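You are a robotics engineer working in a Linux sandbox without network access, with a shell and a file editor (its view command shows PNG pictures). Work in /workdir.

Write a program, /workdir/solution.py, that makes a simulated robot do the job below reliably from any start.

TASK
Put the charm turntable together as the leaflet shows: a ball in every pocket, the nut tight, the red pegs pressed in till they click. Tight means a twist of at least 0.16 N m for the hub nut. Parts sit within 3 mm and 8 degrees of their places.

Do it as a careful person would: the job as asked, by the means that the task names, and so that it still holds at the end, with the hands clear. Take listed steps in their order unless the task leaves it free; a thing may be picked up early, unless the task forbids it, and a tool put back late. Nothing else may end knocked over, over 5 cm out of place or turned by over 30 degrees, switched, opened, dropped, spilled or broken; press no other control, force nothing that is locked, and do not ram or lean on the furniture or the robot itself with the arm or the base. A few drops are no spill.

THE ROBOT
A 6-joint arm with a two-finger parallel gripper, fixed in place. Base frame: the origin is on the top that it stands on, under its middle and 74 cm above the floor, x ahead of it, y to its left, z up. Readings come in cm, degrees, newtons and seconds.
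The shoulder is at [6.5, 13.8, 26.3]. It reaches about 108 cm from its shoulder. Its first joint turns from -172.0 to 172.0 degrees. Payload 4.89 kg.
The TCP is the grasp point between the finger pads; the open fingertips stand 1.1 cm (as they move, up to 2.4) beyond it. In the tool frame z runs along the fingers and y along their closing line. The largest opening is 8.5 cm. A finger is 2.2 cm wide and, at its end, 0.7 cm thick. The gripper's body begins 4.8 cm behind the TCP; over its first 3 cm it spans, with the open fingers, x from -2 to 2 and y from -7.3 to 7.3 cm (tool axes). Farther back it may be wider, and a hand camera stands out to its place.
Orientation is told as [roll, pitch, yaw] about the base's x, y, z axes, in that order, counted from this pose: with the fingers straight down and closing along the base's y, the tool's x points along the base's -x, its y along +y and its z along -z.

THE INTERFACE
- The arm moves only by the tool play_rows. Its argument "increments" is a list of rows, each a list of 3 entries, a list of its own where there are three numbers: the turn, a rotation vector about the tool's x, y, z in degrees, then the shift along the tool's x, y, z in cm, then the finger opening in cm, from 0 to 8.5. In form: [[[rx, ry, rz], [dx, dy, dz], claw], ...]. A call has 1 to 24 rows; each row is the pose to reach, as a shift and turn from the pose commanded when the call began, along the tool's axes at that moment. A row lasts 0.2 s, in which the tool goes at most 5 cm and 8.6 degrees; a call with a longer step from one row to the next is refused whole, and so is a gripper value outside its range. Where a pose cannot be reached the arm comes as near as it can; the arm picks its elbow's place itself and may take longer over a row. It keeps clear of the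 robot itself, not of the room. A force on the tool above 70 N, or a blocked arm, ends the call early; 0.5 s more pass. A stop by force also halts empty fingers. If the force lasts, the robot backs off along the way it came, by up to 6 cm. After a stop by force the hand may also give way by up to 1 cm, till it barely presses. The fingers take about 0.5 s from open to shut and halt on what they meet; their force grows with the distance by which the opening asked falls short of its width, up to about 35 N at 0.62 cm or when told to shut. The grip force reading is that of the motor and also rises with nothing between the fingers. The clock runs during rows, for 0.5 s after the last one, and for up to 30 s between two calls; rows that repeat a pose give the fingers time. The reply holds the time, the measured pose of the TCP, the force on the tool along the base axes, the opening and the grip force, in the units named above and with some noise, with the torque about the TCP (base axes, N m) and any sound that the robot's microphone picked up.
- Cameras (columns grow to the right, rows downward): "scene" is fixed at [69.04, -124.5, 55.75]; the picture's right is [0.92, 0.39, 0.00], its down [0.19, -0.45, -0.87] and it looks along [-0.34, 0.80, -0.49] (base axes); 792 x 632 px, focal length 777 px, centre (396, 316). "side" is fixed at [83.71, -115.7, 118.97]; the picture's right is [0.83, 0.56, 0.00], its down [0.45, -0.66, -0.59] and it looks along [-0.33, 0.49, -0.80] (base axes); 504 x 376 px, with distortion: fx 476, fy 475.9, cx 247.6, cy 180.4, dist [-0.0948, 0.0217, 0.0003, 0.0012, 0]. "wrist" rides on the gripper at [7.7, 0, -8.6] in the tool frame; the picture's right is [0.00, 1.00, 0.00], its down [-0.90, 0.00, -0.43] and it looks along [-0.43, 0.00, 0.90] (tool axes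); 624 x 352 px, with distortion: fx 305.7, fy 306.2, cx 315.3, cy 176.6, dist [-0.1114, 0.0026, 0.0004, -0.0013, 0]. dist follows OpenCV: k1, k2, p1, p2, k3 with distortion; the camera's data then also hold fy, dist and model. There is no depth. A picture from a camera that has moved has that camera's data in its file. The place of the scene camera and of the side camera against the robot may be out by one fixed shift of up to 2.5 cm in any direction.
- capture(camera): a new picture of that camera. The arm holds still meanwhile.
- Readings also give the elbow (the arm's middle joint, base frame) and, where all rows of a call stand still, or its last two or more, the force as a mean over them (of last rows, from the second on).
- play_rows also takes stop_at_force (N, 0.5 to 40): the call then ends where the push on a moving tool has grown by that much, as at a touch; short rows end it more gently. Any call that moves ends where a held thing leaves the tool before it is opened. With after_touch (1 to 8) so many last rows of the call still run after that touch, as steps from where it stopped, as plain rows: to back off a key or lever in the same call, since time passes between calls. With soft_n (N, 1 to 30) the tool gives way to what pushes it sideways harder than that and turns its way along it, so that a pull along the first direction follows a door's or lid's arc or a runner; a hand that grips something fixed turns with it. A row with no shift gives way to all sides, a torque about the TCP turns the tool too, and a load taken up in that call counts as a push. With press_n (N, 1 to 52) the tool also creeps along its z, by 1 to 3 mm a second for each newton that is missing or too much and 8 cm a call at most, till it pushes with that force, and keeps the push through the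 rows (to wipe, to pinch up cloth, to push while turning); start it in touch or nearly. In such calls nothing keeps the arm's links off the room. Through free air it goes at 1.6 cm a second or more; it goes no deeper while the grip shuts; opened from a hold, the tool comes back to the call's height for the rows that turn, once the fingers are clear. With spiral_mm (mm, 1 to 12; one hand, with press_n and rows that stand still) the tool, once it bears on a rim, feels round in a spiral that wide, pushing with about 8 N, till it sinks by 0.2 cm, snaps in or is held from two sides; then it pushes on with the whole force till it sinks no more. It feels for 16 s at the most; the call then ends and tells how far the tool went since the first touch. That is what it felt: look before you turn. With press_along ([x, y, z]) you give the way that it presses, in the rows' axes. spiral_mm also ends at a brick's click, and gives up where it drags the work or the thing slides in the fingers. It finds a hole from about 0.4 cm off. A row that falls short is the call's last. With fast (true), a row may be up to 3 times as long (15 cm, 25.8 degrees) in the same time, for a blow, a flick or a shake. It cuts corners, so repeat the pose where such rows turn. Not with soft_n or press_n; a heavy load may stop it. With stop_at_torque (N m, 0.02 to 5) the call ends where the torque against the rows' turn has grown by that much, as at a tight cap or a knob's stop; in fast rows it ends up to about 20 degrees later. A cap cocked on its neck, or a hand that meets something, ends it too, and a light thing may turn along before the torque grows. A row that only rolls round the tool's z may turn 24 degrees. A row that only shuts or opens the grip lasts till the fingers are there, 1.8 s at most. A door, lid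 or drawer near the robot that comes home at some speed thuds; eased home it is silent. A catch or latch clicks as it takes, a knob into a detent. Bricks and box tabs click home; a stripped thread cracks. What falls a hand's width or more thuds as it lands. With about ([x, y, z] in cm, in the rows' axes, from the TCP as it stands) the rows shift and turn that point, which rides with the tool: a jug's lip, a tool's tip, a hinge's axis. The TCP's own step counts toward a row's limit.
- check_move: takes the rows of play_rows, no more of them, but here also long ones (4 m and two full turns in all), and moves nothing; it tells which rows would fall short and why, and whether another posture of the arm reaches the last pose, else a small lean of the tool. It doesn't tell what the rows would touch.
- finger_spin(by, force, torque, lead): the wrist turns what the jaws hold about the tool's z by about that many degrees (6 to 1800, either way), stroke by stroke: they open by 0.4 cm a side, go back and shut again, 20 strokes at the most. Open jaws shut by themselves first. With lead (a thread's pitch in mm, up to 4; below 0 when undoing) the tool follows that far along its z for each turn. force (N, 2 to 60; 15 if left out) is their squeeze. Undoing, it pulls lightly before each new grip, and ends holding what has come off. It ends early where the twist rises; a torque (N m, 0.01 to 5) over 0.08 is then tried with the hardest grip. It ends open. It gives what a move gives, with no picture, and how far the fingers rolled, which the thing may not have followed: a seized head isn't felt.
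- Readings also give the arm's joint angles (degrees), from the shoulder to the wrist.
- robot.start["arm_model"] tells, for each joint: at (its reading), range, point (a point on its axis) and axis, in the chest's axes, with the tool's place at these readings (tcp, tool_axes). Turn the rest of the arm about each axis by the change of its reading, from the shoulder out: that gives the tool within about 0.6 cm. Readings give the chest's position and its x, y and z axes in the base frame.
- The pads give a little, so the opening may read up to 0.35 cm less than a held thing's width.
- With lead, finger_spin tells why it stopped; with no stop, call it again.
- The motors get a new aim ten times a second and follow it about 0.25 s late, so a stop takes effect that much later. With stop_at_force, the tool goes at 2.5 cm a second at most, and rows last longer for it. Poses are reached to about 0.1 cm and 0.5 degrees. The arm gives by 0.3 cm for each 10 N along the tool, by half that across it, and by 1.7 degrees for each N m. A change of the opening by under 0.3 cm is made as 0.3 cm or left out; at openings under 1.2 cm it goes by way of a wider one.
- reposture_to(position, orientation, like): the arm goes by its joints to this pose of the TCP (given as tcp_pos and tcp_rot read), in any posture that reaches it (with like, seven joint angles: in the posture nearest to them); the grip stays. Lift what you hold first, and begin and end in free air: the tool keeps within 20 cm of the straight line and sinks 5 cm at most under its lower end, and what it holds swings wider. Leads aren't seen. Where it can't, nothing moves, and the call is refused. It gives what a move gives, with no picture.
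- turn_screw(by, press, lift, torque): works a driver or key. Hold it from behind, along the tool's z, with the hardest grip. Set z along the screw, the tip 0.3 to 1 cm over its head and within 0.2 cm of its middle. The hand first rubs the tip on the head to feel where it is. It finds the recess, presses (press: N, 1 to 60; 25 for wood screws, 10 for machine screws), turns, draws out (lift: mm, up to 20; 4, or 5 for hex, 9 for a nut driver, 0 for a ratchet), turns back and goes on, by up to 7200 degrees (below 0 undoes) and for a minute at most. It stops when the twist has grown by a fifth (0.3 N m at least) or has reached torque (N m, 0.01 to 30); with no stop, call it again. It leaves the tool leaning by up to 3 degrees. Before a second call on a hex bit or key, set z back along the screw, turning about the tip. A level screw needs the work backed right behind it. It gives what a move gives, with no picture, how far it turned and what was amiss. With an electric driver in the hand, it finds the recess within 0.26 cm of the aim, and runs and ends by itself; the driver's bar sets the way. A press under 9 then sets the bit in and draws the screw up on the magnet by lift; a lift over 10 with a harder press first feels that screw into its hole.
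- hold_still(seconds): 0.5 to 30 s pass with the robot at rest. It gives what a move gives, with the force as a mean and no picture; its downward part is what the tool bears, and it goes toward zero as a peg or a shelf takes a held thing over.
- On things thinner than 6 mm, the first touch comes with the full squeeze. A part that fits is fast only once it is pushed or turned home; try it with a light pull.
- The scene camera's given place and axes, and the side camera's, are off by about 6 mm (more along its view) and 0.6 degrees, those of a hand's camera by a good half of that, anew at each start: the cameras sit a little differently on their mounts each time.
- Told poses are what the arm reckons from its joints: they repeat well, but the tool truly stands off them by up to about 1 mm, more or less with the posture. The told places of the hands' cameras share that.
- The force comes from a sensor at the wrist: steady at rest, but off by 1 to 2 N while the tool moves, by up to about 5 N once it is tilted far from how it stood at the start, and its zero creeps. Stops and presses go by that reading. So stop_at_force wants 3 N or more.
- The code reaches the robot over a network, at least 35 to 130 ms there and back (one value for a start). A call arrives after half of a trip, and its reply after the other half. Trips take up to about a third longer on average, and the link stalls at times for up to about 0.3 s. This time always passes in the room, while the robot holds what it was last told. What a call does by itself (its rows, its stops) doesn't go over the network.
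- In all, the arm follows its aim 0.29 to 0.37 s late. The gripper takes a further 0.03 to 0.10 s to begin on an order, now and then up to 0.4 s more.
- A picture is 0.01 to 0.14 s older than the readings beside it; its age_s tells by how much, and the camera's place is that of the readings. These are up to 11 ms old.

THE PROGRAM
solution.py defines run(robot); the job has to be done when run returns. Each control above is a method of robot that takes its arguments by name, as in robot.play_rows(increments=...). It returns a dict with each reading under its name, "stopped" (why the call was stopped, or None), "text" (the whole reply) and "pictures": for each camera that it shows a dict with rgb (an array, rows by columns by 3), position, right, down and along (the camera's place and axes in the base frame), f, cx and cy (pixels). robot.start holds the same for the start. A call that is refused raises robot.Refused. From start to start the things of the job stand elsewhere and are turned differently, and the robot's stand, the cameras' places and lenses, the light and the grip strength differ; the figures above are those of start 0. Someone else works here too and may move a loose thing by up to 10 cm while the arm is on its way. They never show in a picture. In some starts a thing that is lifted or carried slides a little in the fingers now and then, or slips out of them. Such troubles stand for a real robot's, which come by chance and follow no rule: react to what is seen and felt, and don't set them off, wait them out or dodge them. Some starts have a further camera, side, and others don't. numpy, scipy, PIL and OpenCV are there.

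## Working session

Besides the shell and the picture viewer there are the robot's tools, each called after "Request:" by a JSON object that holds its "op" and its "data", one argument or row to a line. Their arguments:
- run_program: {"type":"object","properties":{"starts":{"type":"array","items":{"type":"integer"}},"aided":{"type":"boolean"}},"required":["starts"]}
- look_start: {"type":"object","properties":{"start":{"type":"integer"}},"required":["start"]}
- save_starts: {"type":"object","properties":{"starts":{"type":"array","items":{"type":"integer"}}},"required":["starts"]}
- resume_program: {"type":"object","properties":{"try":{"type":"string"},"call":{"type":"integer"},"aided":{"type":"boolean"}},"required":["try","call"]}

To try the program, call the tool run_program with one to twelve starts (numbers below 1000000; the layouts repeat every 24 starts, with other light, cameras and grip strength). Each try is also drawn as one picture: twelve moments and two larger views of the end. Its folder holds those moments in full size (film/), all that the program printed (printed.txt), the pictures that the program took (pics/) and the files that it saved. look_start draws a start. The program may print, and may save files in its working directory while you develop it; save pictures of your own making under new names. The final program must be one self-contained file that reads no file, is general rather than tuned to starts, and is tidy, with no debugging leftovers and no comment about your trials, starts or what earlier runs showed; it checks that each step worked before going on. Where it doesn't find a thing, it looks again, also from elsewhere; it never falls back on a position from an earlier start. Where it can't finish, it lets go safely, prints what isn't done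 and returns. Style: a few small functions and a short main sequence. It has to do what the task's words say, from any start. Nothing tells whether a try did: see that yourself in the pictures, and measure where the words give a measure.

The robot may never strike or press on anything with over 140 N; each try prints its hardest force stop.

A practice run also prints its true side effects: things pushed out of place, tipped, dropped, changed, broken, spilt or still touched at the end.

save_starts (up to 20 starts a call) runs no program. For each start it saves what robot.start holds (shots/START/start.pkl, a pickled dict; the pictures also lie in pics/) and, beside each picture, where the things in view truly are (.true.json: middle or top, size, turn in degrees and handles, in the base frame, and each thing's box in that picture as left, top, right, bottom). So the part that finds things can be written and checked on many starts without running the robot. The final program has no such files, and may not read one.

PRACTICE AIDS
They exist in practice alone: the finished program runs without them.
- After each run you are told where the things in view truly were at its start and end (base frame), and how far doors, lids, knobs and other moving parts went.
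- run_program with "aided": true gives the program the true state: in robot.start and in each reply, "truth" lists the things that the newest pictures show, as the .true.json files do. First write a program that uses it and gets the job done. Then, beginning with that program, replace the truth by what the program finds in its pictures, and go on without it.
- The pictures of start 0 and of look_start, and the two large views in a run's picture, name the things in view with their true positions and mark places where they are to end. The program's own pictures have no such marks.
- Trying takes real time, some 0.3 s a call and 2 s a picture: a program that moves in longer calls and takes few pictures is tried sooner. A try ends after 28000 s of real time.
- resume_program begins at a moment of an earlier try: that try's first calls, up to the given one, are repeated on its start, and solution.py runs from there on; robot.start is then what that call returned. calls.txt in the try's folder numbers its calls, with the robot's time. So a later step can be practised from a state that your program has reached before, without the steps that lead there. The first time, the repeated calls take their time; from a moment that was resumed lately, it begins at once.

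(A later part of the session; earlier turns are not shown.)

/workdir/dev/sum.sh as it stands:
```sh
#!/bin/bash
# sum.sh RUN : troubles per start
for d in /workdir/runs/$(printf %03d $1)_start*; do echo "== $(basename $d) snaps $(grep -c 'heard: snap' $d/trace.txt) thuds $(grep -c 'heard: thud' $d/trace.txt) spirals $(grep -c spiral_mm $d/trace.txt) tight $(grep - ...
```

```bash
cd /workdir && cat dev/build.sh && dev/sum.sh 43 2>&1 | tail -60 && wc -l dev/p1_vision.py dev/p2_steps.py
```

```text
#!/bin/bash
cd /workdir
if [ "$1" = final ]; then cat dev/p1_vision.py dev/p2_steps.py > solution.py; else cat dev/p1_vision.py dev/p2_steps.py dev/p3_debug.py > solution.py; fi
python3 -c "import ast;ast.parse(open('solution.py').read())" && wc -l solution.py
== 043_start63 snaps 4 thuds 0 spirals 2 tight 1 pegtries 4 surveys 1
== 043_start73 snaps 4 thuds 0 spirals 2 tight 1 pegtries 4 surveys 1
== 043_start75 snaps 4 thuds 0 spirals 2 tight 1 pegtries 4 surveys 1
== 043_start77 snaps 4 thuds 0 spirals 0 tight 1 pegtries 4 surveys 1
== 043_start78 snaps 4 thuds 0 spirals 1 tight 1 pegtries 4 surveys 1
== 043_start81 snaps 4 thuds 0 spirals 0 tight 1 pegtries 4 surveys 1
== 043_start82 snaps 4 thuds 0 spirals 0 tight 1 pegtries 4 surveys 1
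== 043_start83 snaps 4 thuds 0 spirals 1 tight 1 pegtries 4 surveys 1
  447 dev/p1_vision.py
  796 dev/p2_steps.py
 1243 total
```

```bash
cd /workdir && cat -n dev/p1_vision.py
```

```text
     1	"""Put the charm turntable together: ring, cage, eight balls, platter, washer, nut, four pegs.
     2	
     3	Lengths are in cm, in the robot's base frame. A part's own frame has its origin under its
     4	middle and z up. Parts are found by colour, then measured by fitting their edges in the
     5	pictures of the wrist camera, which is first calibrated on the ball cage.
     6	"""
     7	from contextlib import suppress
     8	from dataclasses import dataclass, field, replace
     9	from itertools import cycle
    10	
    11	import cv2
    12	import numpy as np
    13	from scipy.ndimage import gaussian_filter1d, map_coordinates, maximum_filter
    14	from scipy.optimize import least_squares
    15	from scipy.spatial.transform import Rotation
    16	
    17	UP = np.array([0.0, 0.0, 1.0])
    18	FINGERS_DOWN = np.diag([-1.0, 1.0, -1.0])
    19	
    20	
    21	class Trouble(Exception):
    22	    """A step did not work out."""
    23	
    24	
    25	class Slipped(Trouble):
    26	    """A part has left the fingers."""
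    27	
    28	
    29	class Missing(Trouble):
    30	    """A part is nowhere to be seen."""
    31	
    32	
    33	# ---------------------------------------------------------------- geometry
    34	
    35	def turn(rotvec):
    36	    """Rotation matrix of a rotation vector in degrees."""
    37	    return Rotation.from_rotvec(np.asarray(rotvec, float), degrees=True).as_matrix()
    38	
    39	
    40	def rotvec(matrix):
    41	    return Rotation.from_matrix(matrix).as_rotvec(degrees=True)
    42	
    43	
    44	def radial(degrees):
    45	    a = np.radians(degrees)
    46	    return np.stack([np.cos(a), np.sin(a), np.zeros_like(a)], -1)
    47	
    48	
    49	def bearing(vector):
    50	    return np.degrees(np.arctan2(vector[1], vector[0]))
    51	
    52	
    53	def at_height(point, z):
    54	    return np.array([point[0], point[1], z])
    55	
    56	
    57	def apart(a, b):
    58	    """Distance seen from above."""
    59	    return float(np.hypot(a[0] - b[0], a[1] - b[1]))
    60	
    61	
    62	@dataclass(eq=False)
    63	class Pose:
    64	    pos: np.ndarray
    65	    rot: np.ndarray = field(default_factory=lambda: np.eye(3))
    66	
    67	    def __matmul__(self, other):
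    68	        return Pose(self.place(other.pos), self.rot @ other.rot)
    69	
    70	    def place(self, points):
    71	        return self.pos + np.asarray(points) @ self.rot.T
    72	
    73	    def inverse(self):
    74	        return Pose(-self.rot.T @ self.pos, self.rot.T)
    75	
    76	    def shifted(self, shift):
    77	        return Pose(self.pos + shift, self.rot)
    78	
    79	    def raised(self, rise):
    80	        return self.shifted(rise * UP)
    81	
    82	    @property
    83	    def tilt(self):
    84	        return float(np.degrees(np.arccos(np.clip(self.rot[2, 2], -1, 1))))
    85	
    86	
    87	# ---------------------------------------------------------------- the parts
    88	
    89	@dataclass
    90	class Edge:
    91	    """Points along an edge of a round part, with its direction and the way out of the material."""
    92	    points: np.ndarray
    93	    along: np.ndarray
    94	    outward: np.ndarray
    95	    cue: str
    96	    shown: str
    97	    axis: np.ndarray = field(default_factory=lambda: UP)
    98	
    99	    def moved(self, pose):
   100	        return Edge(pose.place(self.points), self.along @ pose.rot.T, self.outward @ pose.rot.T,
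   101	                    self.cue, self.shown, pose.rot @ self.axis)
   102	
   103	    def seen_from(self, eye):
   104	        """Which points belong to the outline for an eye given in the part's frame."""
   105	        sight = eye - self.points
   106	        facing = (sight * self.outward).sum(1) / np.linalg.norm(np.cross(sight, self.axis), axis=1)
   107	        facing *= np.sign(sight @ self.axis)
   108	        return {"all": np.isfinite(facing), "back": facing < 0, "front": facing > 0.2,
   109	                "side": np.abs(facing) < 0.05}[self.shown]
   110	
   111	
   112	def rim(radius, z, count, cue, shown="all", middle=(0, 0, 0), hole=False):
   113	    out = radial(np.arange(count) * 360 / count)
   114	    return Edge(middle + radius * out + z * UP, np.cross(UP, out), -out if hole else out, cue, shown)
   115	
   116	
   117	def flanks(low, high, count, cue):
   118	    """The wall of a cylinder or cone between two rims, each given by its radius and height."""
   119	    out = np.tile(radial(np.arange(0, 360, 5.0)), (count, 1))
   120	    radius, z = np.repeat(np.linspace(low, high, count), 72, axis=0).T[..., None]
   121	    spread, rise = np.subtract(high, low) / np.linalg.norm(np.subtract(high, low))
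   122	    return Edge(radius * out + z * UP, spread * out + rise * UP, rise * out - spread * UP, cue, "side")
   123	
   124	
   125	@dataclass(eq=False)
   126	class Part:
   127	    name: str
   128	    edges: list
   129	    blob: tuple           # cue, height above the underside, zones (inner radius, outer radius, weight)
   130	    contrast: float       # least blob score worth a closer look
   131	    radius: float
   132	    rest: float = 0.0     # height of its underside where it lies ready
   133	    seat: float = 0.0     # the same on the turntable
   134	    width: float = 0.0    # between the fingers
   135	    grip: float = 0.0     # height of the fingertips above its underside
   136	    handle: float = 0.0   # from its middle to where it is held
   137	    holes: np.ndarray = None
   138	    share: float = 0.55   # of its edges that a picture has to show
   139	
   140	
   141	POCKETS = 4.4 * radial(np.arange(8) * 45.0) + 0.7 * UP
   142	SOCKETS = 5.6 * radial(np.arange(4) * 90.0) + 0.8 * UP
   143	
   144	FOOT = Part("foot", [rim(7.44, 1.25, 120, "blue"), rim(6.2, 2.6, 60, "light", "front")],
   145	            ("blue", 2.0, [(5.8, 7.2, 1), (8.5, 11, -1)]), 0.06, radius=7.5)
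   146	RING = Part("race ring", [rim(5.7, 0.5, 90, "any"), rim(3.1, 0.5, 60, "any", hole=True)],
   147	            ("grey", 0.5, [(3.4, 5.4, 1), (0, 2.8, -0.5), (6.0, 7.0, -0.5)]), 0.02,
   148	            radius=5.7, rest=0.9, seat=2.6, width=2.8, grip=0.08, handle=4.3)
   149	CAGE = Part("ball cage", [rim(5.8, 0.7, 120, "yellow", "back"), rim(5.8, 0.0, 90, "yellow", "front")]
   150	            + [rim(0.86, 0, 24, "yellow", "back", p, hole=True) for p in POCKETS],
   151	            ("yellow", 0.7, [(0, 5.5, 1), (6.2, 7.5, -1)]), 0.12,
   152	            radius=5.8, seat=3.1, width=3.1, grip=0.85, holes=POCKETS, share=0.45)
   153	BALL = Part("ball", [], ("steel", 0.9, [(0, 0.6, 1), (0.95, 1.4, -1)]), 0.18,
   154	            radius=0.8, rest=1.1, seat=3.1, width=1.6, grip=0.45)
   155	PLATTER = Part("platter", [rim(7.8, 0.8, 120, "light", "back"), rim(7.8, 0.8, 120, "white", "front")]
   156	               + [rim(0.29, 0, 16, "light", "all", p, hole=True) for p in SOCKETS],
   157	               ("white", 0.8, [(0, 7.3, 1), (8.3, 9.5, -1)]), 0.25,
   158	               radius=7.8, seat=4.7, width=3.85, grip=1.0, holes=SOCKETS)
   159	WASHER = Part("washer", [rim(1.4, 0.4, 48, "yellow"), rim(0.73, 0.4, 32, "yellow", "back", hole=True)],
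   160	              ("yellow", 0.4, [(0.85, 1.3, 1), (0, 0.55, -0.4), (1.6, 2.1, -0.6)]), 0.06,
   161	              radius=1.4, rest=2.1, seat=7.3, width=2.7, grip=-0.05)
   162	NUT = Part("hub nut", [rim(0.4, 1.62, 32, "any", hole=True), rim(1.46, 1.5, 60, "any", "back")],
   163	           ("black", 1.2, [(0, 1.3, 1), (2.0, 2.8, -1)]), 0.25, radius=1.5, seat=7.8, width=3.0, grip=0.5)
   164	PEG = Part("peg", [rim(0.66, 2.25, 72, "red", "back"), rim(0.66, 0.62, 72, "red", "front"),
   165	                   flanks((0.66, 0.8), (0.66, 2.0), 8, "red")],
   166	           ("red", 1.5, [(0, 0.6, 1), (1.4, 2.0, -1)]), 0.15, radius=0.7, rest=0.8, seat=4.9, width=0.4, grip=2.6)
   167	TOPPLED = Pose(np.array([-1.4, 0, 0.66]), turn([0, 90, 0]))   # a peg on its side, with the pin along x
   168	FALLEN = Part("fallen peg", [edge.moved(TOPPLED) for edge in (
   169	    rim(0.66, 0.62, 24, "red", "front"), flanks((0.66, 0.8), (0.66, 2.0), 12, "red"),
   170	    flanks((0.56, 2.3), (0.34, 2.48), 5, "red"), flanks((0.29, 0.15), (0.29, 0.4), 5, "red"),
   171	    flanks((0.14, 3.0), (0.14, 4.0), 8, "any"))],
   172	    ("red", 0.66, [(0, 0.6, 1), (1.5, 2.1, -1)]), 0.15, radius=2.8, width=1.4, grip=0.15, share=0.7)
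   173	SOCKET = Part("socket", [rim(0.29, 0, 32, "light", hole=True)],
   174	              ("dark", 0.0, [(0, 0.22, 1), (0.5, 0.7, -1)]), 0.5, radius=0.3, share=0.65)
   175	HOLE = Part("hole in the peg block", [rim(0.32, 0, 32, "light", hole=True)], SOCKET.blob, 0.5,
   176	            radius=0.3, rest=1.4, share=0.8)
   177	DISCS = (FOOT, RING, CAGE, PLATTER)   # big enough for one picture to tell their height and tilt
   178	
   179	
   180	# ---------------------------------------------------------------- pictures
   181	
   182	def fingertip_reach(width):
   183	    """How far the fingertips stand beyond the TCP at an opening."""
   184	    return float(np.interp(width, [1.5, 3, 4, 5, 7, 8.5], [2.43, 2.37, 2.25, 2.09, 1.62, 1.1]))
   185	
   186	
   187	def edge_image(rgb, cue):
   188	    """An image that is high on the part whose edges are looked for."""
   189	    r, g, b = np.moveaxis(rgb, -1, 0)
   190	    if cue == "any":
   191	        return np.stack([g / 2, r - b, g - b])
   192	    return {"light": g, "white": b, "yellow": g - b, "blue": b - r, "red": r - g}[cue][None]
   193	
   194	
   195	def blob_image(rgb, cue):
   196	    """The like in ratios, which shadows do not change."""
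   197	    r, g, b = np.moveaxis(rgb + 8, -1, 0)
   198	    blue = (b - r) / (b + r)
   199	    if cue == "blue":
   200	        return np.clip(blue, 0.05, 0.45)
   201	    if cue == "yellow":
   202	        return np.clip((g - b) / (g + b), 0.05, 0.5) - np.clip((r - g) / (r + g) - 0.15, 0, 1)
   203	    if cue == "red":
   204	        return np.clip((r - g) / (r + g), 0.1, 0.5)
   205	    if cue == "bright":
   206	        return g / np.median(g)
   207	    if cue == "dark":
   208	        return -np.log(g)
   209	    if cue == "detail":
   210	        return np.abs(np.log(g + 12) - cv2.GaussianBlur(np.log(g + 12), (0, 0), 1.5))
   211	    if cue == "white":
   212	        return np.log(b) - 2 * np.abs(blue)
   213	    if cue == "black":
   214	        return -np.log(r) - 2 * np.abs(blue)
   215	    grey = np.clip(0.05 - np.abs(blue - 0.05) - np.clip((g - b) / (g + b) - 0.25, 0, 1), -0.3, 0)
   216	    if cue == "grey":
   217	        return np.maximum(grey, -0.15)
   218	    speckle = cv2.GaussianBlur(np.abs(g - cv2.GaussianBlur(g, (0, 0), 2)), (0, 0), 1.5)
   219	    return grey + np.minimum(speckle / cv2.GaussianBlur(g, (0, 0), 4), 0.25)
   220	
   221	
   222	class View:
   223	    """A picture with its camera; tool and width tell where the fingers hide it."""
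   224	
   225	    def __init__(self, picture, correction=np.zeros(6), tool=None, width=None):
   226	        self.rgb = picture["rgb"].astype(np.float32)
   227	        axes = np.array([picture[k] for k in ("right", "down", "along")], float).T
   228	        self.told = Pose(np.array(picture["position"], float), turn(rotvec(axes)))
   229	        self.focal = np.array([picture["f"], picture.get("fy", picture["f"])])
   230	        self.centre = np.array([picture["cx"], picture["cy"]]) - 0.5
   231	        self.dist = np.array(picture.get("dist", np.zeros(5)), float)
   232	        self.tool = tool
   233	        self.correct(correction)
   234	        self.free = np.zeros(self.rgb.shape[:2], np.uint8)
   235	        self.free[3:-3, 3:-3] = 1
   236	        if tool is not None:
   237	            self.hide_fingers(width)
   238	        self.images = {}
   239	
   240	    def correct(self, correction):
   241	        self.camera = self.told @ Pose(correction[:3], turn(correction[3:]))
   242	
   243	    def hide_fingers(self, width):
   244	        tip = fingertip_reach(width)
   245	        boxes = [(1.15, -0.05, 0.85, 0.05, -3.9), (0.9, 0.5, 1.5, -0.1, -3.9), (2.0, -0.1, 3.3, -3.7, -5.5)]
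   246	        for side in (-1, 1):
   247	            for half, inner, outer, near, far in boxes:
   248	                corners = [(x, side * (width / 2 + y), tip + z)
   249	                           for x in (-half, half) for y in (inner, outer) for z in (near, far)]
   250	                hull = cv2.convexHull(self.project(self.tool.place(corners)).astype(np.int32))
   251	                cv2.fillConvexPoly(self.free, hull, 0)
   252	                cv2.polylines(self.free, [hull], True, 0, 4)
   253	
   254	    def image(self, maker, cue):
   255	        if (maker, cue) not in self.images:
   256	            self.images[maker, cue] = maker(self.rgb, cue)
   257	        return self.images[maker, cue]
   258	
   259	    def project(self, points):
   260	        q = (np.asarray(points) - self.camera.pos) @ self.camera.rot
   261	        x, y = np.moveaxis(np.clip(q[..., :2] / np.maximum(q[..., 2:], 1e-3), -1.5, 1.5), -1, 0)
   262	        k1, k2, p1, p2, k3 = self.dist
   263	        r2 = np.minimum(x * x + y * y, 2.5)
   264	        gain = 1 + r2 * (k1 + r2 * (k2 + r2 * k3))
   265	        return self.centre + self.focal * np.stack([x * gain + 2 * p1 * x * y + p2 * (r2 + 2 * x * x),
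   266	                                                    y * gain + 2 * p2 * x * y + p1 * (r2 + 2 * y * y)], -1)
   267	
   268	    def sighted_at(self, point, z):
   269	        """Where the line of sight through a point is at a height."""
   270	        eye = self.camera.pos
   271	        return eye + (point - eye) * (eye[2] - z) / (eye[2] - point[2])
   272	
   273	    def shows(self, pixels):
   274	        return map_coordinates(self.free, [pixels[..., 1], pixels[..., 0]], order=0) > 0
   275	
   276	    def sample(self, image, pixels):
   277	        return map_coordinates(image, [pixels[..., 1], pixels[..., 0]], order=1, mode="nearest")
   278	
   279	    def patch(self, cue, point, inner, outer):
   280	        """Samples of a colour cue between two radii about a point."""
   281	        circles = np.vstack([radius * radial(np.arange(0, 360, 15.0)) for radius in np.linspace(inner, outer, 4)])
   282	        return self.sample(self.image(blob_image, cue), self.project(point + circles))
   283	
   284	
   285	def blobs(view, part, around, span, count):
   286	    """Places at a point's height and within span of it that have the part's colour pattern, best first."""
   287	    cue, height, zones = part.blob
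   288	    size = max(zone[1] for zone in zones)
   289	    step = size / 14
   290	    ticks = np.arange(-span - size, span + size, step)
   291	    grid = around + height * UP + np.stack([*np.meshgrid(ticks, ticks), np.zeros((len(ticks),) * 2)], -1)
   292	    pixels = view.project(grid)
   293	    shown = view.shows(pixels).astype(np.float32)
   294	    flat = view.sample(view.image(blob_image, cue), pixels).astype(np.float32) * shown
   295	    radius = np.hypot(*np.mgrid[-14:15, -14:15]) * step
   296	    score = np.where(np.linalg.norm(grid[..., :2] - around[:2], axis=-1) < span, 0.0, -9.0)
   297	    for inner, outer, weight in zones:
   298	        kernel = ((radius >= inner) & (radius <= outer)).astype(np.float32)
   299	        share = cv2.filter2D(shown, -1, kernel / kernel.sum())
   300	        mean = cv2.filter2D(flat, -1, kernel / kernel.sum()) / np.maximum(share, 1e-3)
   301	        score += np.where(share > 0.55, weight * mean, -9)
   302	    peaks = np.argwhere((score == maximum_filter(score, 15)) & (score > part.contrast))
   303	    found = []
   304	    for i, j in sorted(map(tuple, peaks), key=lambda peak: -score[peak])[:count]:
   305	        near = np.s_[max(i - 3, 0):i + 4, max(j - 3, 0):j + 4]
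   306	        weights = np.clip(score[near] - 0.8 * score[i, j], 0, None)[..., None]
   307	        found.append((score[i, j], at_height((grid[near] * weights).sum((0, 1)) / weights.sum(), around[2])))
   308	    return found
   309	
   310	
   311	def spun(view, part, pose):
   312	    """The pose turned about the part's axis so that its holes lie on those in the picture."""
   313	    if part.holes is None:
   314	        return pose
   315	    cue, size = part.edges[-1].cue, np.linalg.norm(part.edges[-1].points[0] - part.holes[-1])
   316	    image = view.image(edge_image, cue)[0]
   317	    ring = size * radial(np.arange(8) * 45.0)
   318	    best = []
   319	    for angle in np.arange(0, 360 / len(part.holes), 1.5):
   320	        trial = pose @ Pose(np.zeros(3), turn(angle * UP))
   321	        inside, outside = (view.project(trial.place(part.holes[:, None] + k * ring)) for k in (0.5, 1.6))
   322	        depth = view.sample(image, outside).mean(1) - view.sample(image, inside).mean(1)
   323	        best.append((depth[view.shows(inside).all(1)].sum(), angle, trial))
   324	    return max(best)[2]
   325	
   326	
   327	def match_edges(view, part, pose, window):
   328	    """Model points, the edge pixels found across them, the normals there, and how many were sought."""
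   329	    eye = pose.inverse().place(view.camera.pos)
   330	    steps = np.arange(-window - 2, window + 2.1, 0.5)
   331	    points, pixels, normals, sought = [], [], [], 0
   332	    for edge in part.edges:
   333	        keep = edge.seen_from(eye) & view.shows(view.project(pose.place(edge.points)))
   334	        model = edge.points[keep]
   335	        base = view.project(pose.place(model))
   336	        along = view.project(pose.place(model + 0.01 * edge.along[keep])) - base
   337	        normal = along[:, ::-1] * [1, -1] / np.linalg.norm(along, axis=1, keepdims=True)
   338	        outward = view.project(pose.place(model + 0.01 * edge.outward[keep])) - base
   339	        normal *= np.sign((outward * normal).sum(1, keepdims=True))
   340	        line = base[:, None] + steps[:, None] * normal[:, None]
   341	        profiles = [sum(view.sample(image, line + k * normal[:, None, ::-1] * [1, -1]) for k in (-1, 0, 1)) / 3
   342	                    for image in view.image(edge_image, edge.cue)]
   343	        fall = -2 * gaussian_filter1d(np.array(profiles), 1.5, axis=2, order=1)
   344	        fall = np.linalg.norm(fall, axis=0) if edge.cue == "any" else fall[0]
   345	        peak = (fall * view.shows(line))[:, 4:-4].argmax(1) + 4
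   346	        before, top, after = (fall[np.arange(len(peak)), peak + k] for k in (-1, 0, 1))
   347	        offset = steps[peak] + 0.25 * (before - after) / np.minimum(before - 2 * top + after, -1e-6)
   348	        good = (top >= before) & (top >= after) & (top > 2.5)
   349	        points.append(model[good])
   350	        pixels.append((base + offset[:, None] * normal)[good])
   351	        normals.append(normal[good])
   352	        sought += len(model)
   353	    return np.vstack(points), np.vstack(pixels), np.vstack(normals), sought
   354	
   355	
   356	def misses(view, pose, match):
   357	    points, pixels, normals, _ = match
   358	    return ((view.project(pose.place(points)) - pixels) * normals).sum(1)
   359	
   360	
   361	def softened(residuals, scale):
   362	    """Residuals whose squares add up to a loss that outliers hardly raise."""
   363	    return np.sign(residuals) * np.sqrt(np.log1p((residuals / scale) ** 2))
   364	
   365	
   366	def fit(views, part, guess, slack, windows=(9, 5, 3, 2), axes=np.eye(3), correction=None):
   367	    """Fit the part's edges. slack: how far its pose may be off along and about the axes.
   368	
   369	    Returns the pose and the share of its edges that were found there. A camera correction,
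   370	    if given, is refined in place.
   371	    """
   372	    slack = np.array(slack if correction is None else [*slack, 0.5, 0.5, 0.5, 0.6, 0.6, 0.6], float)
   373	    x = np.zeros(6) if correction is None else np.r_[np.zeros(6), correction / slack[6:]]
   374	
   375	    def pose_of(x):
   376	        if correction is not None:
   377	            correction[:] = x[6:] * slack[6:]
   378	            for view in views:
   379	                view.correct(correction)
   380	        shift, twist = (x[:6] * slack[:6]).reshape(2, 3) @ axes.T
   381	        return Pose(guess.pos + shift, turn(twist) @ guess.rot)
   382	
   383	    def errors(x):
   384	        pose = pose_of(x)
   385	        return np.concatenate([misses(view, pose, match) for view, match in zip(views, matches)])
   386	
   387	    for window in windows:
   388	        matches = [match_edges(view, part, pose_of(x), window) for view in views]
   389	        x = least_squares(lambda x: np.r_[softened(errors(x), window / 4), x], x, max_nfev=12).x
   390	    sought = sum(match[3] for match in matches)
   391	    return pose_of(x), (np.abs(errors(x)) < 0.9).sum() / max(sought, 25)
   392	
   393	
   394	def best(fits):
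   395	    return max(fits, key=lambda pose_and_share: pose_and_share[1])
   396	
   397	
   398	def is_ball(view, point):
   399	    """Speckled, bright and grey, and with nothing yellow round it as there is round a pocket."""
   400	    detail, bright, grey = (np.median(view.patch(cue, point, 0.1, 0.45)) for cue in ("detail", "bright", "grey"))
   401	    return detail > 0.03 and bright > 0.9 and grey > -0.1 and np.median(view.patch("yellow", point, 0.8, 1.1)) < 0.2
   402	
   403	
   404	def is_filled(view, disc, hole):
   405	    """A ball glitters where an empty pocket shows the smooth ring; a peg is red."""
   406	    if disc is CAGE:
   407	        spread = np.log(view.patch("bright", hole - 0.1 * UP, 0.1, 0.33) + 0.1).std()
   408	        return spread * np.median(view.patch("detail", hole, 0.1, 0.4)) > 0.002
   409	    return np.percentile(view.patch("red", hole + 1.0 * UP, 0.2, 0.6), 75) > 0.2
   410	
   411	
   412	LYING = (1.0, 1.0, 0.01, 0.1, 0.1, 5.0)
   413	LEVEL = (1.0, 1.0, 0.5, 0.1, 0.1, 5.0)
   414	LOOSE = (1.0, 1.0, 0.5, 3.0, 3.0, 5.0)
   415	LEANING = (2.0, 2.0, 1.0, 8.0, 8.0, 5.0)
   416	
   417	
   418	def attitudes(view, part, pos, axis):
   419	    """Poses to try for a part seen at a place. Near the turntable's axis a disc may lean on it."""
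   420	    if part is FALLEN:
   421	        return [Pose(pos, turn(angle * UP)) for angle in range(0, 360, 30)]
   422	    poses = [Pose(pos)]
   423	    if part in DISCS and axis is not None and 1 < apart(pos, axis) < part.radius + 8:
   424	        for tilt in (15, 30, 45):
   425	            middle = view.sighted_at(pos + part.blob[1] * UP, part.radius * np.sin(np.radians(tilt)) + part.blob[1])
   426	            poses.append(Pose(middle - part.blob[1] * UP, turn(tilt * radial(bearing(middle - axis) + 90))))
   427	    return poses
   428	
   429	
   430	def sightings(view, part, around, span, axis=None):
   431	    """Poses near a point at which the picture shows the part, best first."""
   432	    found = []
   433	    for score, pos in blobs(view, part, around, span, 30 if part is BALL else 6):
   434	        if part is BALL:
   435	            found += [(score, Pose(pos))] * int(is_ball(view, pos + 0.85 * UP))
   436	            continue
   437	        fits = []
   438	        for guess in attitudes(view, part, pos, axis):
   439	            if guess.tilt > 1:
   440	                guess, _ = fit([view], part, guess, LEANING, (20, 14, 9))
   441	            slack = LOOSE if part in (*DISCS, FALLEN) else LYING
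   442	            guess, _ = fit([view], part, guess, slack, (9, 5))
   443	            fits.append(fit([view], part, spun(view, part, guess), slack, (5, 3, 2)))
   444	        pose, share = best(fits)
   445	        if share > part.share:
   446	            found.append((share, pose))
   447	    return [pose for _, pose in sorted(found, key=lambda item: -item[0])]
```

```bash
cd /workdir && cat -n dev/p2_steps.py | sed -n 1,420p
```

```text
     1	
     2	
     3	# ---------------------------------------------------------------- the arm
     4	
     5	PIVOT = np.array([6.0, 0.0, 0.0])   # the first joint's axis
     6	PLATE = ((-14, -21.6), (15.2, 13.5))  # corners of the robot's stand, which overhangs the bench
     7	SIDESTEP = 13.4                     # the hand stands this far beside the plane of the arm
     8	CARRY = 15.0                        # TCP height that clears the turntable
     9	HIGH = 30.0                         # TCP height that clears the leaflet
    10	HOVER = 4.0
    11	HEMMED = 10.2                       # nearer to the axis than this, the platter is in an upright hand's way
    12	THREAD = 8.55                       # height of the nut where its thread meets the stud's
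    13	PITCH = 1.25                        # mm, of the stud's thread
    14	TORQUE = 0.24                       # N m, half as much again as the least that counts as tight
    15	
    16	
    17	def wrapped(degrees):
    18	    return (degrees + 180) % 360 - 180
    19	
    20	
    21	def heading(pos):
    22	    """The first joint's angle with the hand over a place."""
    23	    return bearing(pos - PIVOT) - np.degrees(np.arcsin(min(SIDESTEP / apart(pos, PIVOT), 1)))
    24	
    25	
    26	def lean_for(pos):
    27	    """The least outward lean of the fingers with which the wrist reaches a place."""
    28	    forward = np.sqrt(max(apart(pos, PIVOT) ** 2 - SIDESTEP ** 2, 0))
    29	    for lean in sorted(range(-36, 37, 2), key=abs):
    30	        sin, cos = np.sin(np.radians(lean)), np.cos(np.radians(lean))
    31	        out, up = forward - 24.2 * sin - 10 * cos, pos[2] + 24.2 * cos - 10 * sin - 26.3
    32	        if out > 17 and np.hypot(out, up) < 79.5:
    33	            return lean
    34	    raise Trouble("a place is out of reach")
    35	
    36	
    37	def stance(pos, twist=0.0, lean=None):
    38	    """A tool pose. At twist 0 the camera is on the side of the robot's base."""
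    39	    lean = lean_for(pos) if lean is None else lean
    40	    return Pose(pos, turn(heading(pos) * UP) @ turn([0, -lean, 0]) @ turn(twist * UP) @ FINGERS_DOWN)
    41	
    42	
    43	def unfold(pose):
    44	    """A tool pose as reach, bearing, height, twist and swing, in which moves are straight."""
    45	    attitude = pose.rot @ FINGERS_DOWN
    46	    yaw = np.degrees(2 * np.arctan2(*Rotation.from_matrix(attitude).as_quat()[2:]))
    47	    return np.array([apart(pose.pos, PIVOT), bearing(pose.pos - PIVOT), pose.pos[2],
    48	                     wrapped(yaw - heading(pose.pos)), *rotvec(turn(-yaw * UP) @ attitude)[:2]])
    49	
    50	
    51	def fold(q):
    52	    pos = PIVOT + q[0] * radial(q[1]) + q[2] * UP
    53	    return Pose(pos, turn((heading(pos) + q[3]) * UP) @ turn([q[4], q[5], 0]) @ FINGERS_DOWN)
    54	
    55	
    56	def waypoints(start, goal, step):
    57	    """Poses on the way to a goal, at most step cm and a few degrees apart."""
    58	    a, b = unfold(start), unfold(goal)
    59	    probes = [fold(q) for q in np.linspace(a, b, 11)]
    60	    hops = [one.inverse() @ other for one, other in zip(probes, probes[1:])]
    61	    rows = max(max(np.linalg.norm(hop.pos) / step, np.linalg.norm(rotvec(hop.rot)) / min(7, 3 * step)) for hop in hops)
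    62	    return [fold(q) for q in np.linspace(a, b, int(10 * rows) + 2)[1:]]
    63	
    64	
    65	class Arm:
    66	    """Moves in the base frame, from the measured pose, and minds what the fingers hold."""
    67	
    68	    def __init__(self, robot):
    69	        self.robot = robot
    70	        self.correction = np.zeros(6)   # of the wrist camera's place
    71	        self.load = None                # the part in the fingers
    72	        self.hold = None                # its pose in the tool frame
    73	        self.trail = []                 # the poses by which it was lifted
    74	        self.note(robot.start)
    75	        self.opening = min(self.width, 8.5)
    76	
    77	    def note(self, reply):
    78	        self.reply = reply
    79	        attitude = Rotation.from_euler("xyz", reply["tcp_rot"], degrees=True).as_matrix()
    80	        self.tool = Pose(np.array(reply["tcp_pos"], float), attitude @ FINGERS_DOWN)
    81	        self.width = reply["width"]
    82	        return reply
    83	
    84	    @property
    85	    def load_height(self):
    86	        return (self.tool @ self.hold).pos[2]
    87	
    88	    def rows(self, poses):
    89	        steps = [self.tool.inverse() @ pose for pose in poses]
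    90	        return [[rotvec(step.rot).tolist(), step.pos.tolist(), float(self.opening)] for step in steps]
    91	
    92	    def reaches(self, goal):
    93	        """Whether the hand can come to a pose, fingers first, without meeting the robot itself."""
    94	        rows = self.rows([goal.shifted(-12 * goal.rot[:, 2]), goal])
    95	        return "fall short" not in self.robot.check_move(increments=rows)["text"]
    96	
    97	    def play(self, poses, **options):
    98	        self.note(self.robot.play_rows(increments=self.rows(poses), **options))
    99	        if self.load and self.width < self.opening + 0.2:
   100	            part, self.load = self.load, None
   101	            raise Slipped(f"the {part.name} is not in the fingers")
   102	        return self.reply
   103	
   104	    def move(self, goal, step=4.0, **options):
   105	        """Go to a pose in rows of about step cm. Tells whether the way was free."""
   106	        poses = waypoints(self.tool, goal, step)
   107	        for first in range(0, len(poses), 22):
   108	            rows = poses[first:first + 22]
   109	            if self.play(rows + rows[-1:], **options)["stopped"]:
   110	                return False
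   111	        return True
   112	
   113	    def settle(self, goal):
   114	        """Work off the last fractions of a millimetre, as far as the steps of the motors allow."""
   115	        for allowed in (0.04, 0.05, 0.06, 0.07, 0.08, 0.1):
   116	            error = goal.inverse() @ self.tool
   117	            if apart(goal.pos, self.tool.pos) < allowed and max(abs(error.pos[2]) * 4, *abs(rotvec(error.rot))) < 0.7:
   118	                return
   119	            self.move(goal, 1.0)
   120	
   121	    def travel(self, goal, wary=False):
   122	        """Go to a pose by way of a safe height. Feel the way below that height, or if wary all of it."""
   123	        step, safe = (2.5, CARRY + max(self.load.grip - 1, 0)) if self.load else (4.0, CARRY)
   124	        low = goal.pos[2] < safe - 1
   125	        legs = [(goal, wary or low)]
   126	        if apart(goal.pos, self.tool.pos) > 2.5 or np.linalg.norm(rotvec(goal.rot.T @ self.tool.rot)) > 8:
   127	            self.rise(safe, step)
   128	            legs[:0] = [(Pose(at_height(goal.pos, safe), goal.rot), wary)] if low else []
   129	        for pose, feeling in legs:
   130	            free = self.move(pose, 1.0, stop_at_force=8) if feeling else self.move(pose, step)
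   131	            if not free or np.linalg.norm(self.tool.pos - pose.pos) > 2:
   132	                raise Trouble("the arm did not get through")
   133	
   134	    def rise(self, height, step=4.0):
   135	        if self.tool.pos[2] < height - 0.5:
   136	            self.move(Pose(at_height(self.tool.pos, height), self.tool.rot), step)
   137	
   138	    def lower(self, depth, force=4.0, step=0.25):
   139	        """Go straight down until something bears the tool. Tells whether something did."""
   140	        return not self.move(self.tool.raised(-depth), step, stop_at_force=force)
   141	
   142	    def feel_in(self, force, reach):
   143	        """Feel round for a hole and push into it."""
   144	        self.play([self.tool] * 4, press_n=force, spiral_mm=reach, press_along=(-UP @ self.tool.rot).tolist())
   145	
   146	    def screw(self, degrees):
   147	        """Spin the nut along its thread. Tells whether the twist rose to the torque that makes it tight."""
   148	        self.load = None
   149	        self.note(self.robot.finger_spin(by=degrees, lead=np.copysign(PITCH, degrees), torque=TORQUE))
   150	        self.opening = self.width
   151	        return "rose to the torque" in self.reply["text"]
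   152	
   153	    def grip(self, opening):
   154	        self.opening = opening
   155	        self.play([self.tool] * 3)
   156	
   157	    def let_go(self, gap=1.3):
   158	        self.move(self.tool.raised(0.1), 0.5)
   159	        self.load = None
   160	        self.grip(self.width + gap)
   161	        self.rise(CARRY, 2.0)
   162	
   163	    def look(self, pose=None, wary=False):
   164	        """A picture of the wrist camera, from a pose if one is given."""
   165	        if pose:
   166	            self.travel(pose, wary)
   167	        picture = self.robot.capture(camera="wrist")["pictures"]["wrist"]
   168	        return View(picture, self.correction, self.tool, self.width)
   169	
   170	
   171	# ---------------------------------------------------------------- finding things
   172	
   173	def forecourt(place):
   174	    """A spot with room for the hand off the nearer front corner of the stand, and the bearing away from it."""
   175	    side = np.sign(place[1])
   176	    return np.array([PLATE[1][0], PLATE[int(side > 0)][1], 0]) + 10 * radial(30 * side), 45 * side
   177	
   178	
   179	def upright(pose, z):
   180	    return Pose(at_height(pose.pos, z), turn(bearing(pose.rot[:, 0]) * UP))
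   181	
   182	
   183	def swing_to(axis, goal):
   184	    """The least rotation that turns one unit vector into another."""
   185	    across = np.cross(axis, goal)
   186	    return turn(across * np.degrees(np.arccos(np.clip(axis @ goal, -1, 1))) / max(np.linalg.norm(across), 1e-9))
   187	
   188	
   189	def gripping(part, pose, rot):
   190	    """The tool pose of an attitude at which the fingertips are at a part's grip."""
   191	    slant = np.linalg.norm(np.cross(rot[:, 2], pose.rot[:, 2]))
   192	    pads = pose.place((part.grip + 0.5 + 1.1 * slant) * UP)
   193	    return Pose(pads - (fingertip_reach(part.width) - 0.5) * rot[:, 2], rot)
   194	
   195	
   196	def crossing(views, points):
   197	    """The point nearest to the lines of sight through the points."""
   198	    rays = [point - view.camera.pos for view, point in zip(views, points)]
   199	    across = [np.eye(3) - np.outer(ray, ray) / (ray @ ray) for ray in rays]
   200	    return np.linalg.solve(sum(across), sum(matrix @ point for matrix, point in zip(across, points)))
   201	
   202	
   203	class Bench:
   204	    """Knows where the turntable stands and finds the parts around it."""
   205	
   206	    def __init__(self, arm):
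   207	        self.arm = arm
   208	        self.axis = None
   209	        self.overview = []   # pictures of the whole bench
   210	        self.hints = {}      # for each part, places where it may lie
   211	        self.origins = {}    # where each part was first found
   212	        self.fitted = {FOOT}   # parts that have been seen in their seats
   213	        self.clicks = 0      # how many pegs are home
   214	        self.ring_twists = cycle((0, 90, 45, -45))   # the ring is taken at another place on every try
   215	
   216	    def turntable_hints(self):
   217	        """Round where it stood, or at first where the fixed cameras show its blue foot."""
   218	        if self.axis is not None:
   219	            return [self.axis + offset * radial(heading(self.axis)) for offset in (0, 10, -10)]
   220	        hits = []
   221	        for name in set(self.arm.robot.start["pictures"]) - {"wrist"}:
   222	            view = View(self.arm.robot.capture(camera=name)["pictures"][name])
   223	            hits += [hit for hit in blobs(view, FOOT, PIVOT, 90, 3) if 30 < apart(hit[1], PIVOT) < 85][:1]
   224	        return [pos for _, pos in sorted(hits, key=lambda hit: -hit[0])]
   225	
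   226	    def find_turntable(self):
   227	        """Find it from high up by its uppermost disc. Returns that disc and the rough place of the axis."""
   228	        for hint in self.turntable_hints():
   229	            self.arm.rise(HIGH)
   230	            view = self.arm.look(stance(at_height(hint, HIGH)))
   231	            for disc in [disc for disc in (PLATTER, CAGE, FOOT) if disc in self.fitted]:
   232	                for pose in sightings(view, disc, at_height(hint, disc.seat), 30):
   233	                    if abs(pose.pos[2] - disc.seat) < (3 if disc is FOOT else 1.2) and pose.tilt < 10:
   234	                        return disc, at_height(pose.pos, 0)
   235	        raise Trouble("the turntable was not found")
   236	
   237	    def measure_axis(self):
   238	        """From two opposite sides, so that what is left of the camera's error cancels."""
   239	        disc, place = self.find_turntable()
   240	        views = [self.arm.look(stance(place + (CARRY + disc.seat) * UP, twist)) for twist in (-90, 90)]
   241	        guess = spun(views[0], disc, Pose(place + disc.seat * UP))
   242	        pose, share = fit(views, disc, guess, (1, 1, 0.3, 0.01, 0.01, 5), (14, 9, 5, 3, 2))
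   243	        if share < 0.45:
   244	            raise Trouble("the turntable could not be measured")
   245	        self.axis = at_height(pose.pos, 0)
   246	
   247	    def calibrate(self):
   248	        """Fit the wrist camera's place to views of the cage from several sides."""
   249	        _, cage = self.find(CAGE)
   250	        views = []
   251	        for twist, x, y, z in ((90, 0, 0, 9), (90, 0, 0, 17), (0, 2, 4, 12), (0, -3, -4, 12), (-90, 0, 0, 17), (-90, 0, 0, 9)):
   252	            views.append(self.arm.look(stance(at_height(cage.pos, z) + turn(heading(cage.pos) * UP) @ [x, y, 0], twist)))
   253	        correction = self.arm.correction.copy()
   254	        _, share = fit(views, CAGE, upright(cage, 0), (1, 1, 0.01, 0.05, 0.05, 5), (14, 9, 5, 3, 2), correction=correction)
   255	        if share < 0.8:
   256	            raise Trouble("the camera could not be calibrated")
   257	        self.arm.correction = correction
   258	        for view in self.overview:
   259	            view.correct(correction)
   260	
   261	    def survey(self, spread):
   262	        """Picture the bench from high up, out along one side of the foot and back along the other."""
   263	        outward = radial(bearing(self.axis - PIVOT))
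   264	        self.overview, self.hints = [], {}
   265	        for twist, side, reaches in ((-90, 0, [40]), (0, spread, [36, 52, 68, 80]),
   266	                                     (160, -spread, [80, 64, 48, 34]), (90, 0, [40])):
   267	            for reach in reaches:
   268	                place = PIVOT + reach * outward + side * np.cross(UP, outward)
   269	                self.arm.rise(HIGH)
   270	                self.arm.move(stance(at_height(place, HIGH), twist))
   271	                self.overview.append(self.arm.look())
   272	
   273	    def is_loose(self, part, pos):
   274	        """Whether a part seen there is within reach and not one that is already fitted."""
   275	        fitted = part in (BALL, PEG) and apart(pos, self.axis) < 8
   276	        return not fitted and 15 < apart(pos, PIVOT) < 103
   277	
   278	    def is_tucked(self, part, pos):
   279	        """Whether a disc lies so close to the robot that the hand cannot come down on its middle."""
   280	        near = part in DISCS and apart(pos, PIVOT) < 32
   281	        return near and (apart(pos, PIVOT) < 17.5 or not self.arm.reaches(self.grasp_pose(part, Pose(pos))))
   282	
   283	    def surveyed(self, part, z):
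   284	        """Where two pictures of the survey show a part at a height. The leaflet's drawings fail that test."""
   285	        seen = [pose.pos for view in self.overview for pose in sightings(view, part, self.axis + z * UP, 55, self.axis)
   286	                if self.is_loose(part, pose.pos)]
   287	        groups = [[other for other in seen if apart(pos, other) < 1.0] for pos in seen]
   288	        places = []
   289	        for group in sorted(groups, key=len, reverse=True):
   290	            place = np.mean(group, 0)
   291	            if len(group) > 1 and all(apart(place, other) > 1.5 for other in places):
   292	                places.append(place)
   293	        return places
   294	
   295	    def nearest(self, view, part, place):
   296	        """The sighting next to a place, at that height or any other where a part comes to lie."""
   297	        for z in dict.fromkeys((round(place[2], 1), part.rest, 0.0, 1.4, 3.0, 5.5, 8.0)):
   298	            found = [pose for pose in sightings(view, part, at_height(place, z), 13, self.axis)
   299	                     if self.is_loose(part, pose.pos)]
   300	            if found:
   301	                return min(found, key=lambda pose: apart(pose.pos, place))
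   302	        return None
   303	
   304	    def grasp_pose(self, part, pose, twist=None):
   305	        """The tool pose at which the fingers hold a part. Next to the turntable they open along its rim."""
   306	        place = pose.pos
   307	        lean = max((lean_for(at_height(place, z)) for z in (place[2] + 3, CARRY)), key=abs)
   308	        if twist is None:
   309	            cramped = 1 < apart(place, self.axis) < 16 and not lean and not part.handle
   310	            twist = np.clip(wrapped(bearing(self.axis - place) - heading(place)), -160, 160) if cramped else 0.0
   311	        rot = swing_to(UP, pose.rot[:, 2]) @ stance(place, twist, lean).rot
   312	        return gripping(part, pose, rot).shifted(part.handle * np.sign(rot[:, 1] @ (self.axis - place)) * rot[:, 1])
   313	
   314	    def measure(self, views, part, sighted):
   315	        """A part's pose from its sightings in two views, or None if they do not agree."""
   316	        middle = part.blob[1] * UP
   317	        pose = Pose(crossing(views, [pose.pos + middle for pose in sighted]) - middle, sighted[-1].rot)
   318	        if part.edges:
   319	            slack = LOOSE if part in (*DISCS, FALLEN) else LEVEL
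   320	            pose, share = best(fit(views, part, Pose(pose.pos, seen.rot), slack) for seen in sighted)
   321	            if share < part.share - 0.1:
   322	                return None
   323	        support = min((part.rest, 0.0), key=lambda z: abs(z - pose.pos[2]))
   324	        if abs(support - pose.pos[2]) < 0.6 and pose.tilt < (12 if part is FALLEN else 2.5):
   325	            return upright(Pose(views[-1].sighted_at(pose.pos + middle, support + middle[2]), pose.rot), support)
   326	        return pose if (-2 if part in DISCS else -0.4) < pose.pos[2] < 10 else None
   327	
   328	    def close_look(self, part, place):
   329	        """Hover over a place until two views show the part right under the hand."""
   330	        for attempt in range(4):
   331	            if self.is_tucked(part, place):
   332	                return self.nearest(self.arm.look(stance(forecourt(place)[0] + CARRY * UP, -145)), part, place)
   333	            hover = self.grasp_pose(part, Pose(place)).raised(HOVER)
   334	            above = Pose(at_height(hover.pos, max(CARRY, hover.pos[2])), hover.rot)
   335	            aside = above.shifted(np.copysign(8, hover.rot[:, 1] @ (self.axis - place)) * hover.rot[:, 1])
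   336	            poses = aside, hover if apart(place, self.axis) > 9 else above
   337	            views = [self.arm.look(pose, wary=attempt > 0) for pose in poses]
   338	            sighted = [pose for view in views if (pose := self.nearest(view, part, place))]
   339	            if not sighted:
   340	                return None
   341	            pose = self.measure(views, part, sighted) if len(sighted) == 2 else None
   342	            if pose and apart(pose.pos, place) < 1.0:
   343	                return pose if self.is_loose(part, pose.pos) else None
   344	            place = (pose or sighted[-1]).pos
   345	        return None
   346	
   347	    def follow_hints(self, part):
   348	        """Look where a part was seen or lost, and last on the turntable."""
   349	        self.arm.rise(CARRY)
   350	        self.arm.opening = part.width + 1.3
   351	        if part not in self.hints:
   352	            self.hints[part] = self.surveyed(part, part.rest) or self.surveyed(part, 0.0)
   353	        hints, pose = self.hints[part], None
   354	        while hints and not pose:
   355	            pose = self.close_look(part, hints.pop(0))
   356	        if self.overview and not pose:
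   357	            pose = self.close_look(part, self.axis + part.seat * UP)
   358	        if pose:
   359	            hints.append(pose.pos)
   360	            self.origins.setdefault(part, pose.pos)
   361	        return pose
   362	
   363	    def find(self, *parts):
   364	        """One of these loose parts and its pose, with the hand over it."""
   365	        for spread in (None, 6, 20, -20):
   366	            if spread:
   367	                self.survey(spread)
   368	            for part in parts:
   369	                if pose := self.follow_hints(part):
   370	                    return part, pose
   371	        raise Missing(f"the {parts[0].name} was not found")
   372	
   373	    def clearing(self):
   374	        """A pose on the bare bench where the cage lay, facing away from the ring's rest."""
   375	        place = at_height(self.origins[CAGE], 0)
   376	        return Pose(place, turn(bearing(place - self.origins[RING]) * UP))
   377	
   378	    def inspect(self, part):
   379	        """A picture of the turntable, and the pose of a part at or near its seat or None."""
   380	        height = CARRY + 5 * (part.seat > CAGE.seat)
   381	        view = self.arm.look(stance(self.axis + height * UP + 2 * radial(heading(self.axis))))
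   382	        return view, next(iter(sightings(view, part, self.axis + part.seat * UP, 3)), None)
   383	
   384	    def seated(self, part, pose):
   385	        there = (pose is not None and apart(pose.pos, self.axis) < 0.25
   386	                 and abs(pose.pos[2] - part.seat) < 0.35 and pose.tilt < (1.8 if part is RING else 6))
   387	        if there:
   388	            self.fitted.add(part)
   389	        return there
   390	
   391	    def holes(self, disc):
   392	        """The pockets of the cage or the sockets of the platter: those seen empty, and the others."""
   393	        view, pose = self.inspect(disc)
   394	        if not self.seated(disc, pose):
   395	            raise Trouble(f"the {disc.name} is not in its seat")
   396	        pose = spun(view, disc, upright(pose, disc.seat))
   397	        filled = np.array([is_filled(view, disc, hole) for hole in pose.place(disc.holes)])
   398	        bare = replace(disc, edges=disc.edges[:2] + [edge for edge, full in zip(disc.edges[2:], filled) if not full])
   399	        holes = fit([view], bare, pose, LYING, (3, 2))[0].place(disc.holes)
   400	        return list(holes[~filled]), list(holes[filled])
   401	
   402	    def hole_near(self, disc, place):
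   403	        """The empty hole next to a place, seen anew, for the disc turns easily."""
   404	        empty, _ = self.holes(disc)
   405	        if not empty:
   406	            raise Trouble(f"no hole of the {disc.name} is seen to be empty")
   407	        return min(empty, key=lambda hole: apart(hole, place))
   408	
   409	
   410	# ---------------------------------------------------------------- handling
   411	
   412	def way_out(part, place):
   413	    """The shift that brings a part out from under the robot's stand."""
   414	    away = at_height(place[:2] - np.clip(place[:2], *PLATE), 0)
   415	    return radial(bearing(away)) * max(part.radius + 1 - np.linalg.norm(away), 0)
   416	
   417	
   418	def reach(arm, goal, opening, way=UP):
   419	    """Bring the open fingers to a goal from a direction, or else back out. Tells whether they are there."""
   420	    start = goal.shifted(way * max(min(arm.tool.pos[2], CARRY) - goal.pos[2], 3 if way[2] > 0.999 else 6))
```

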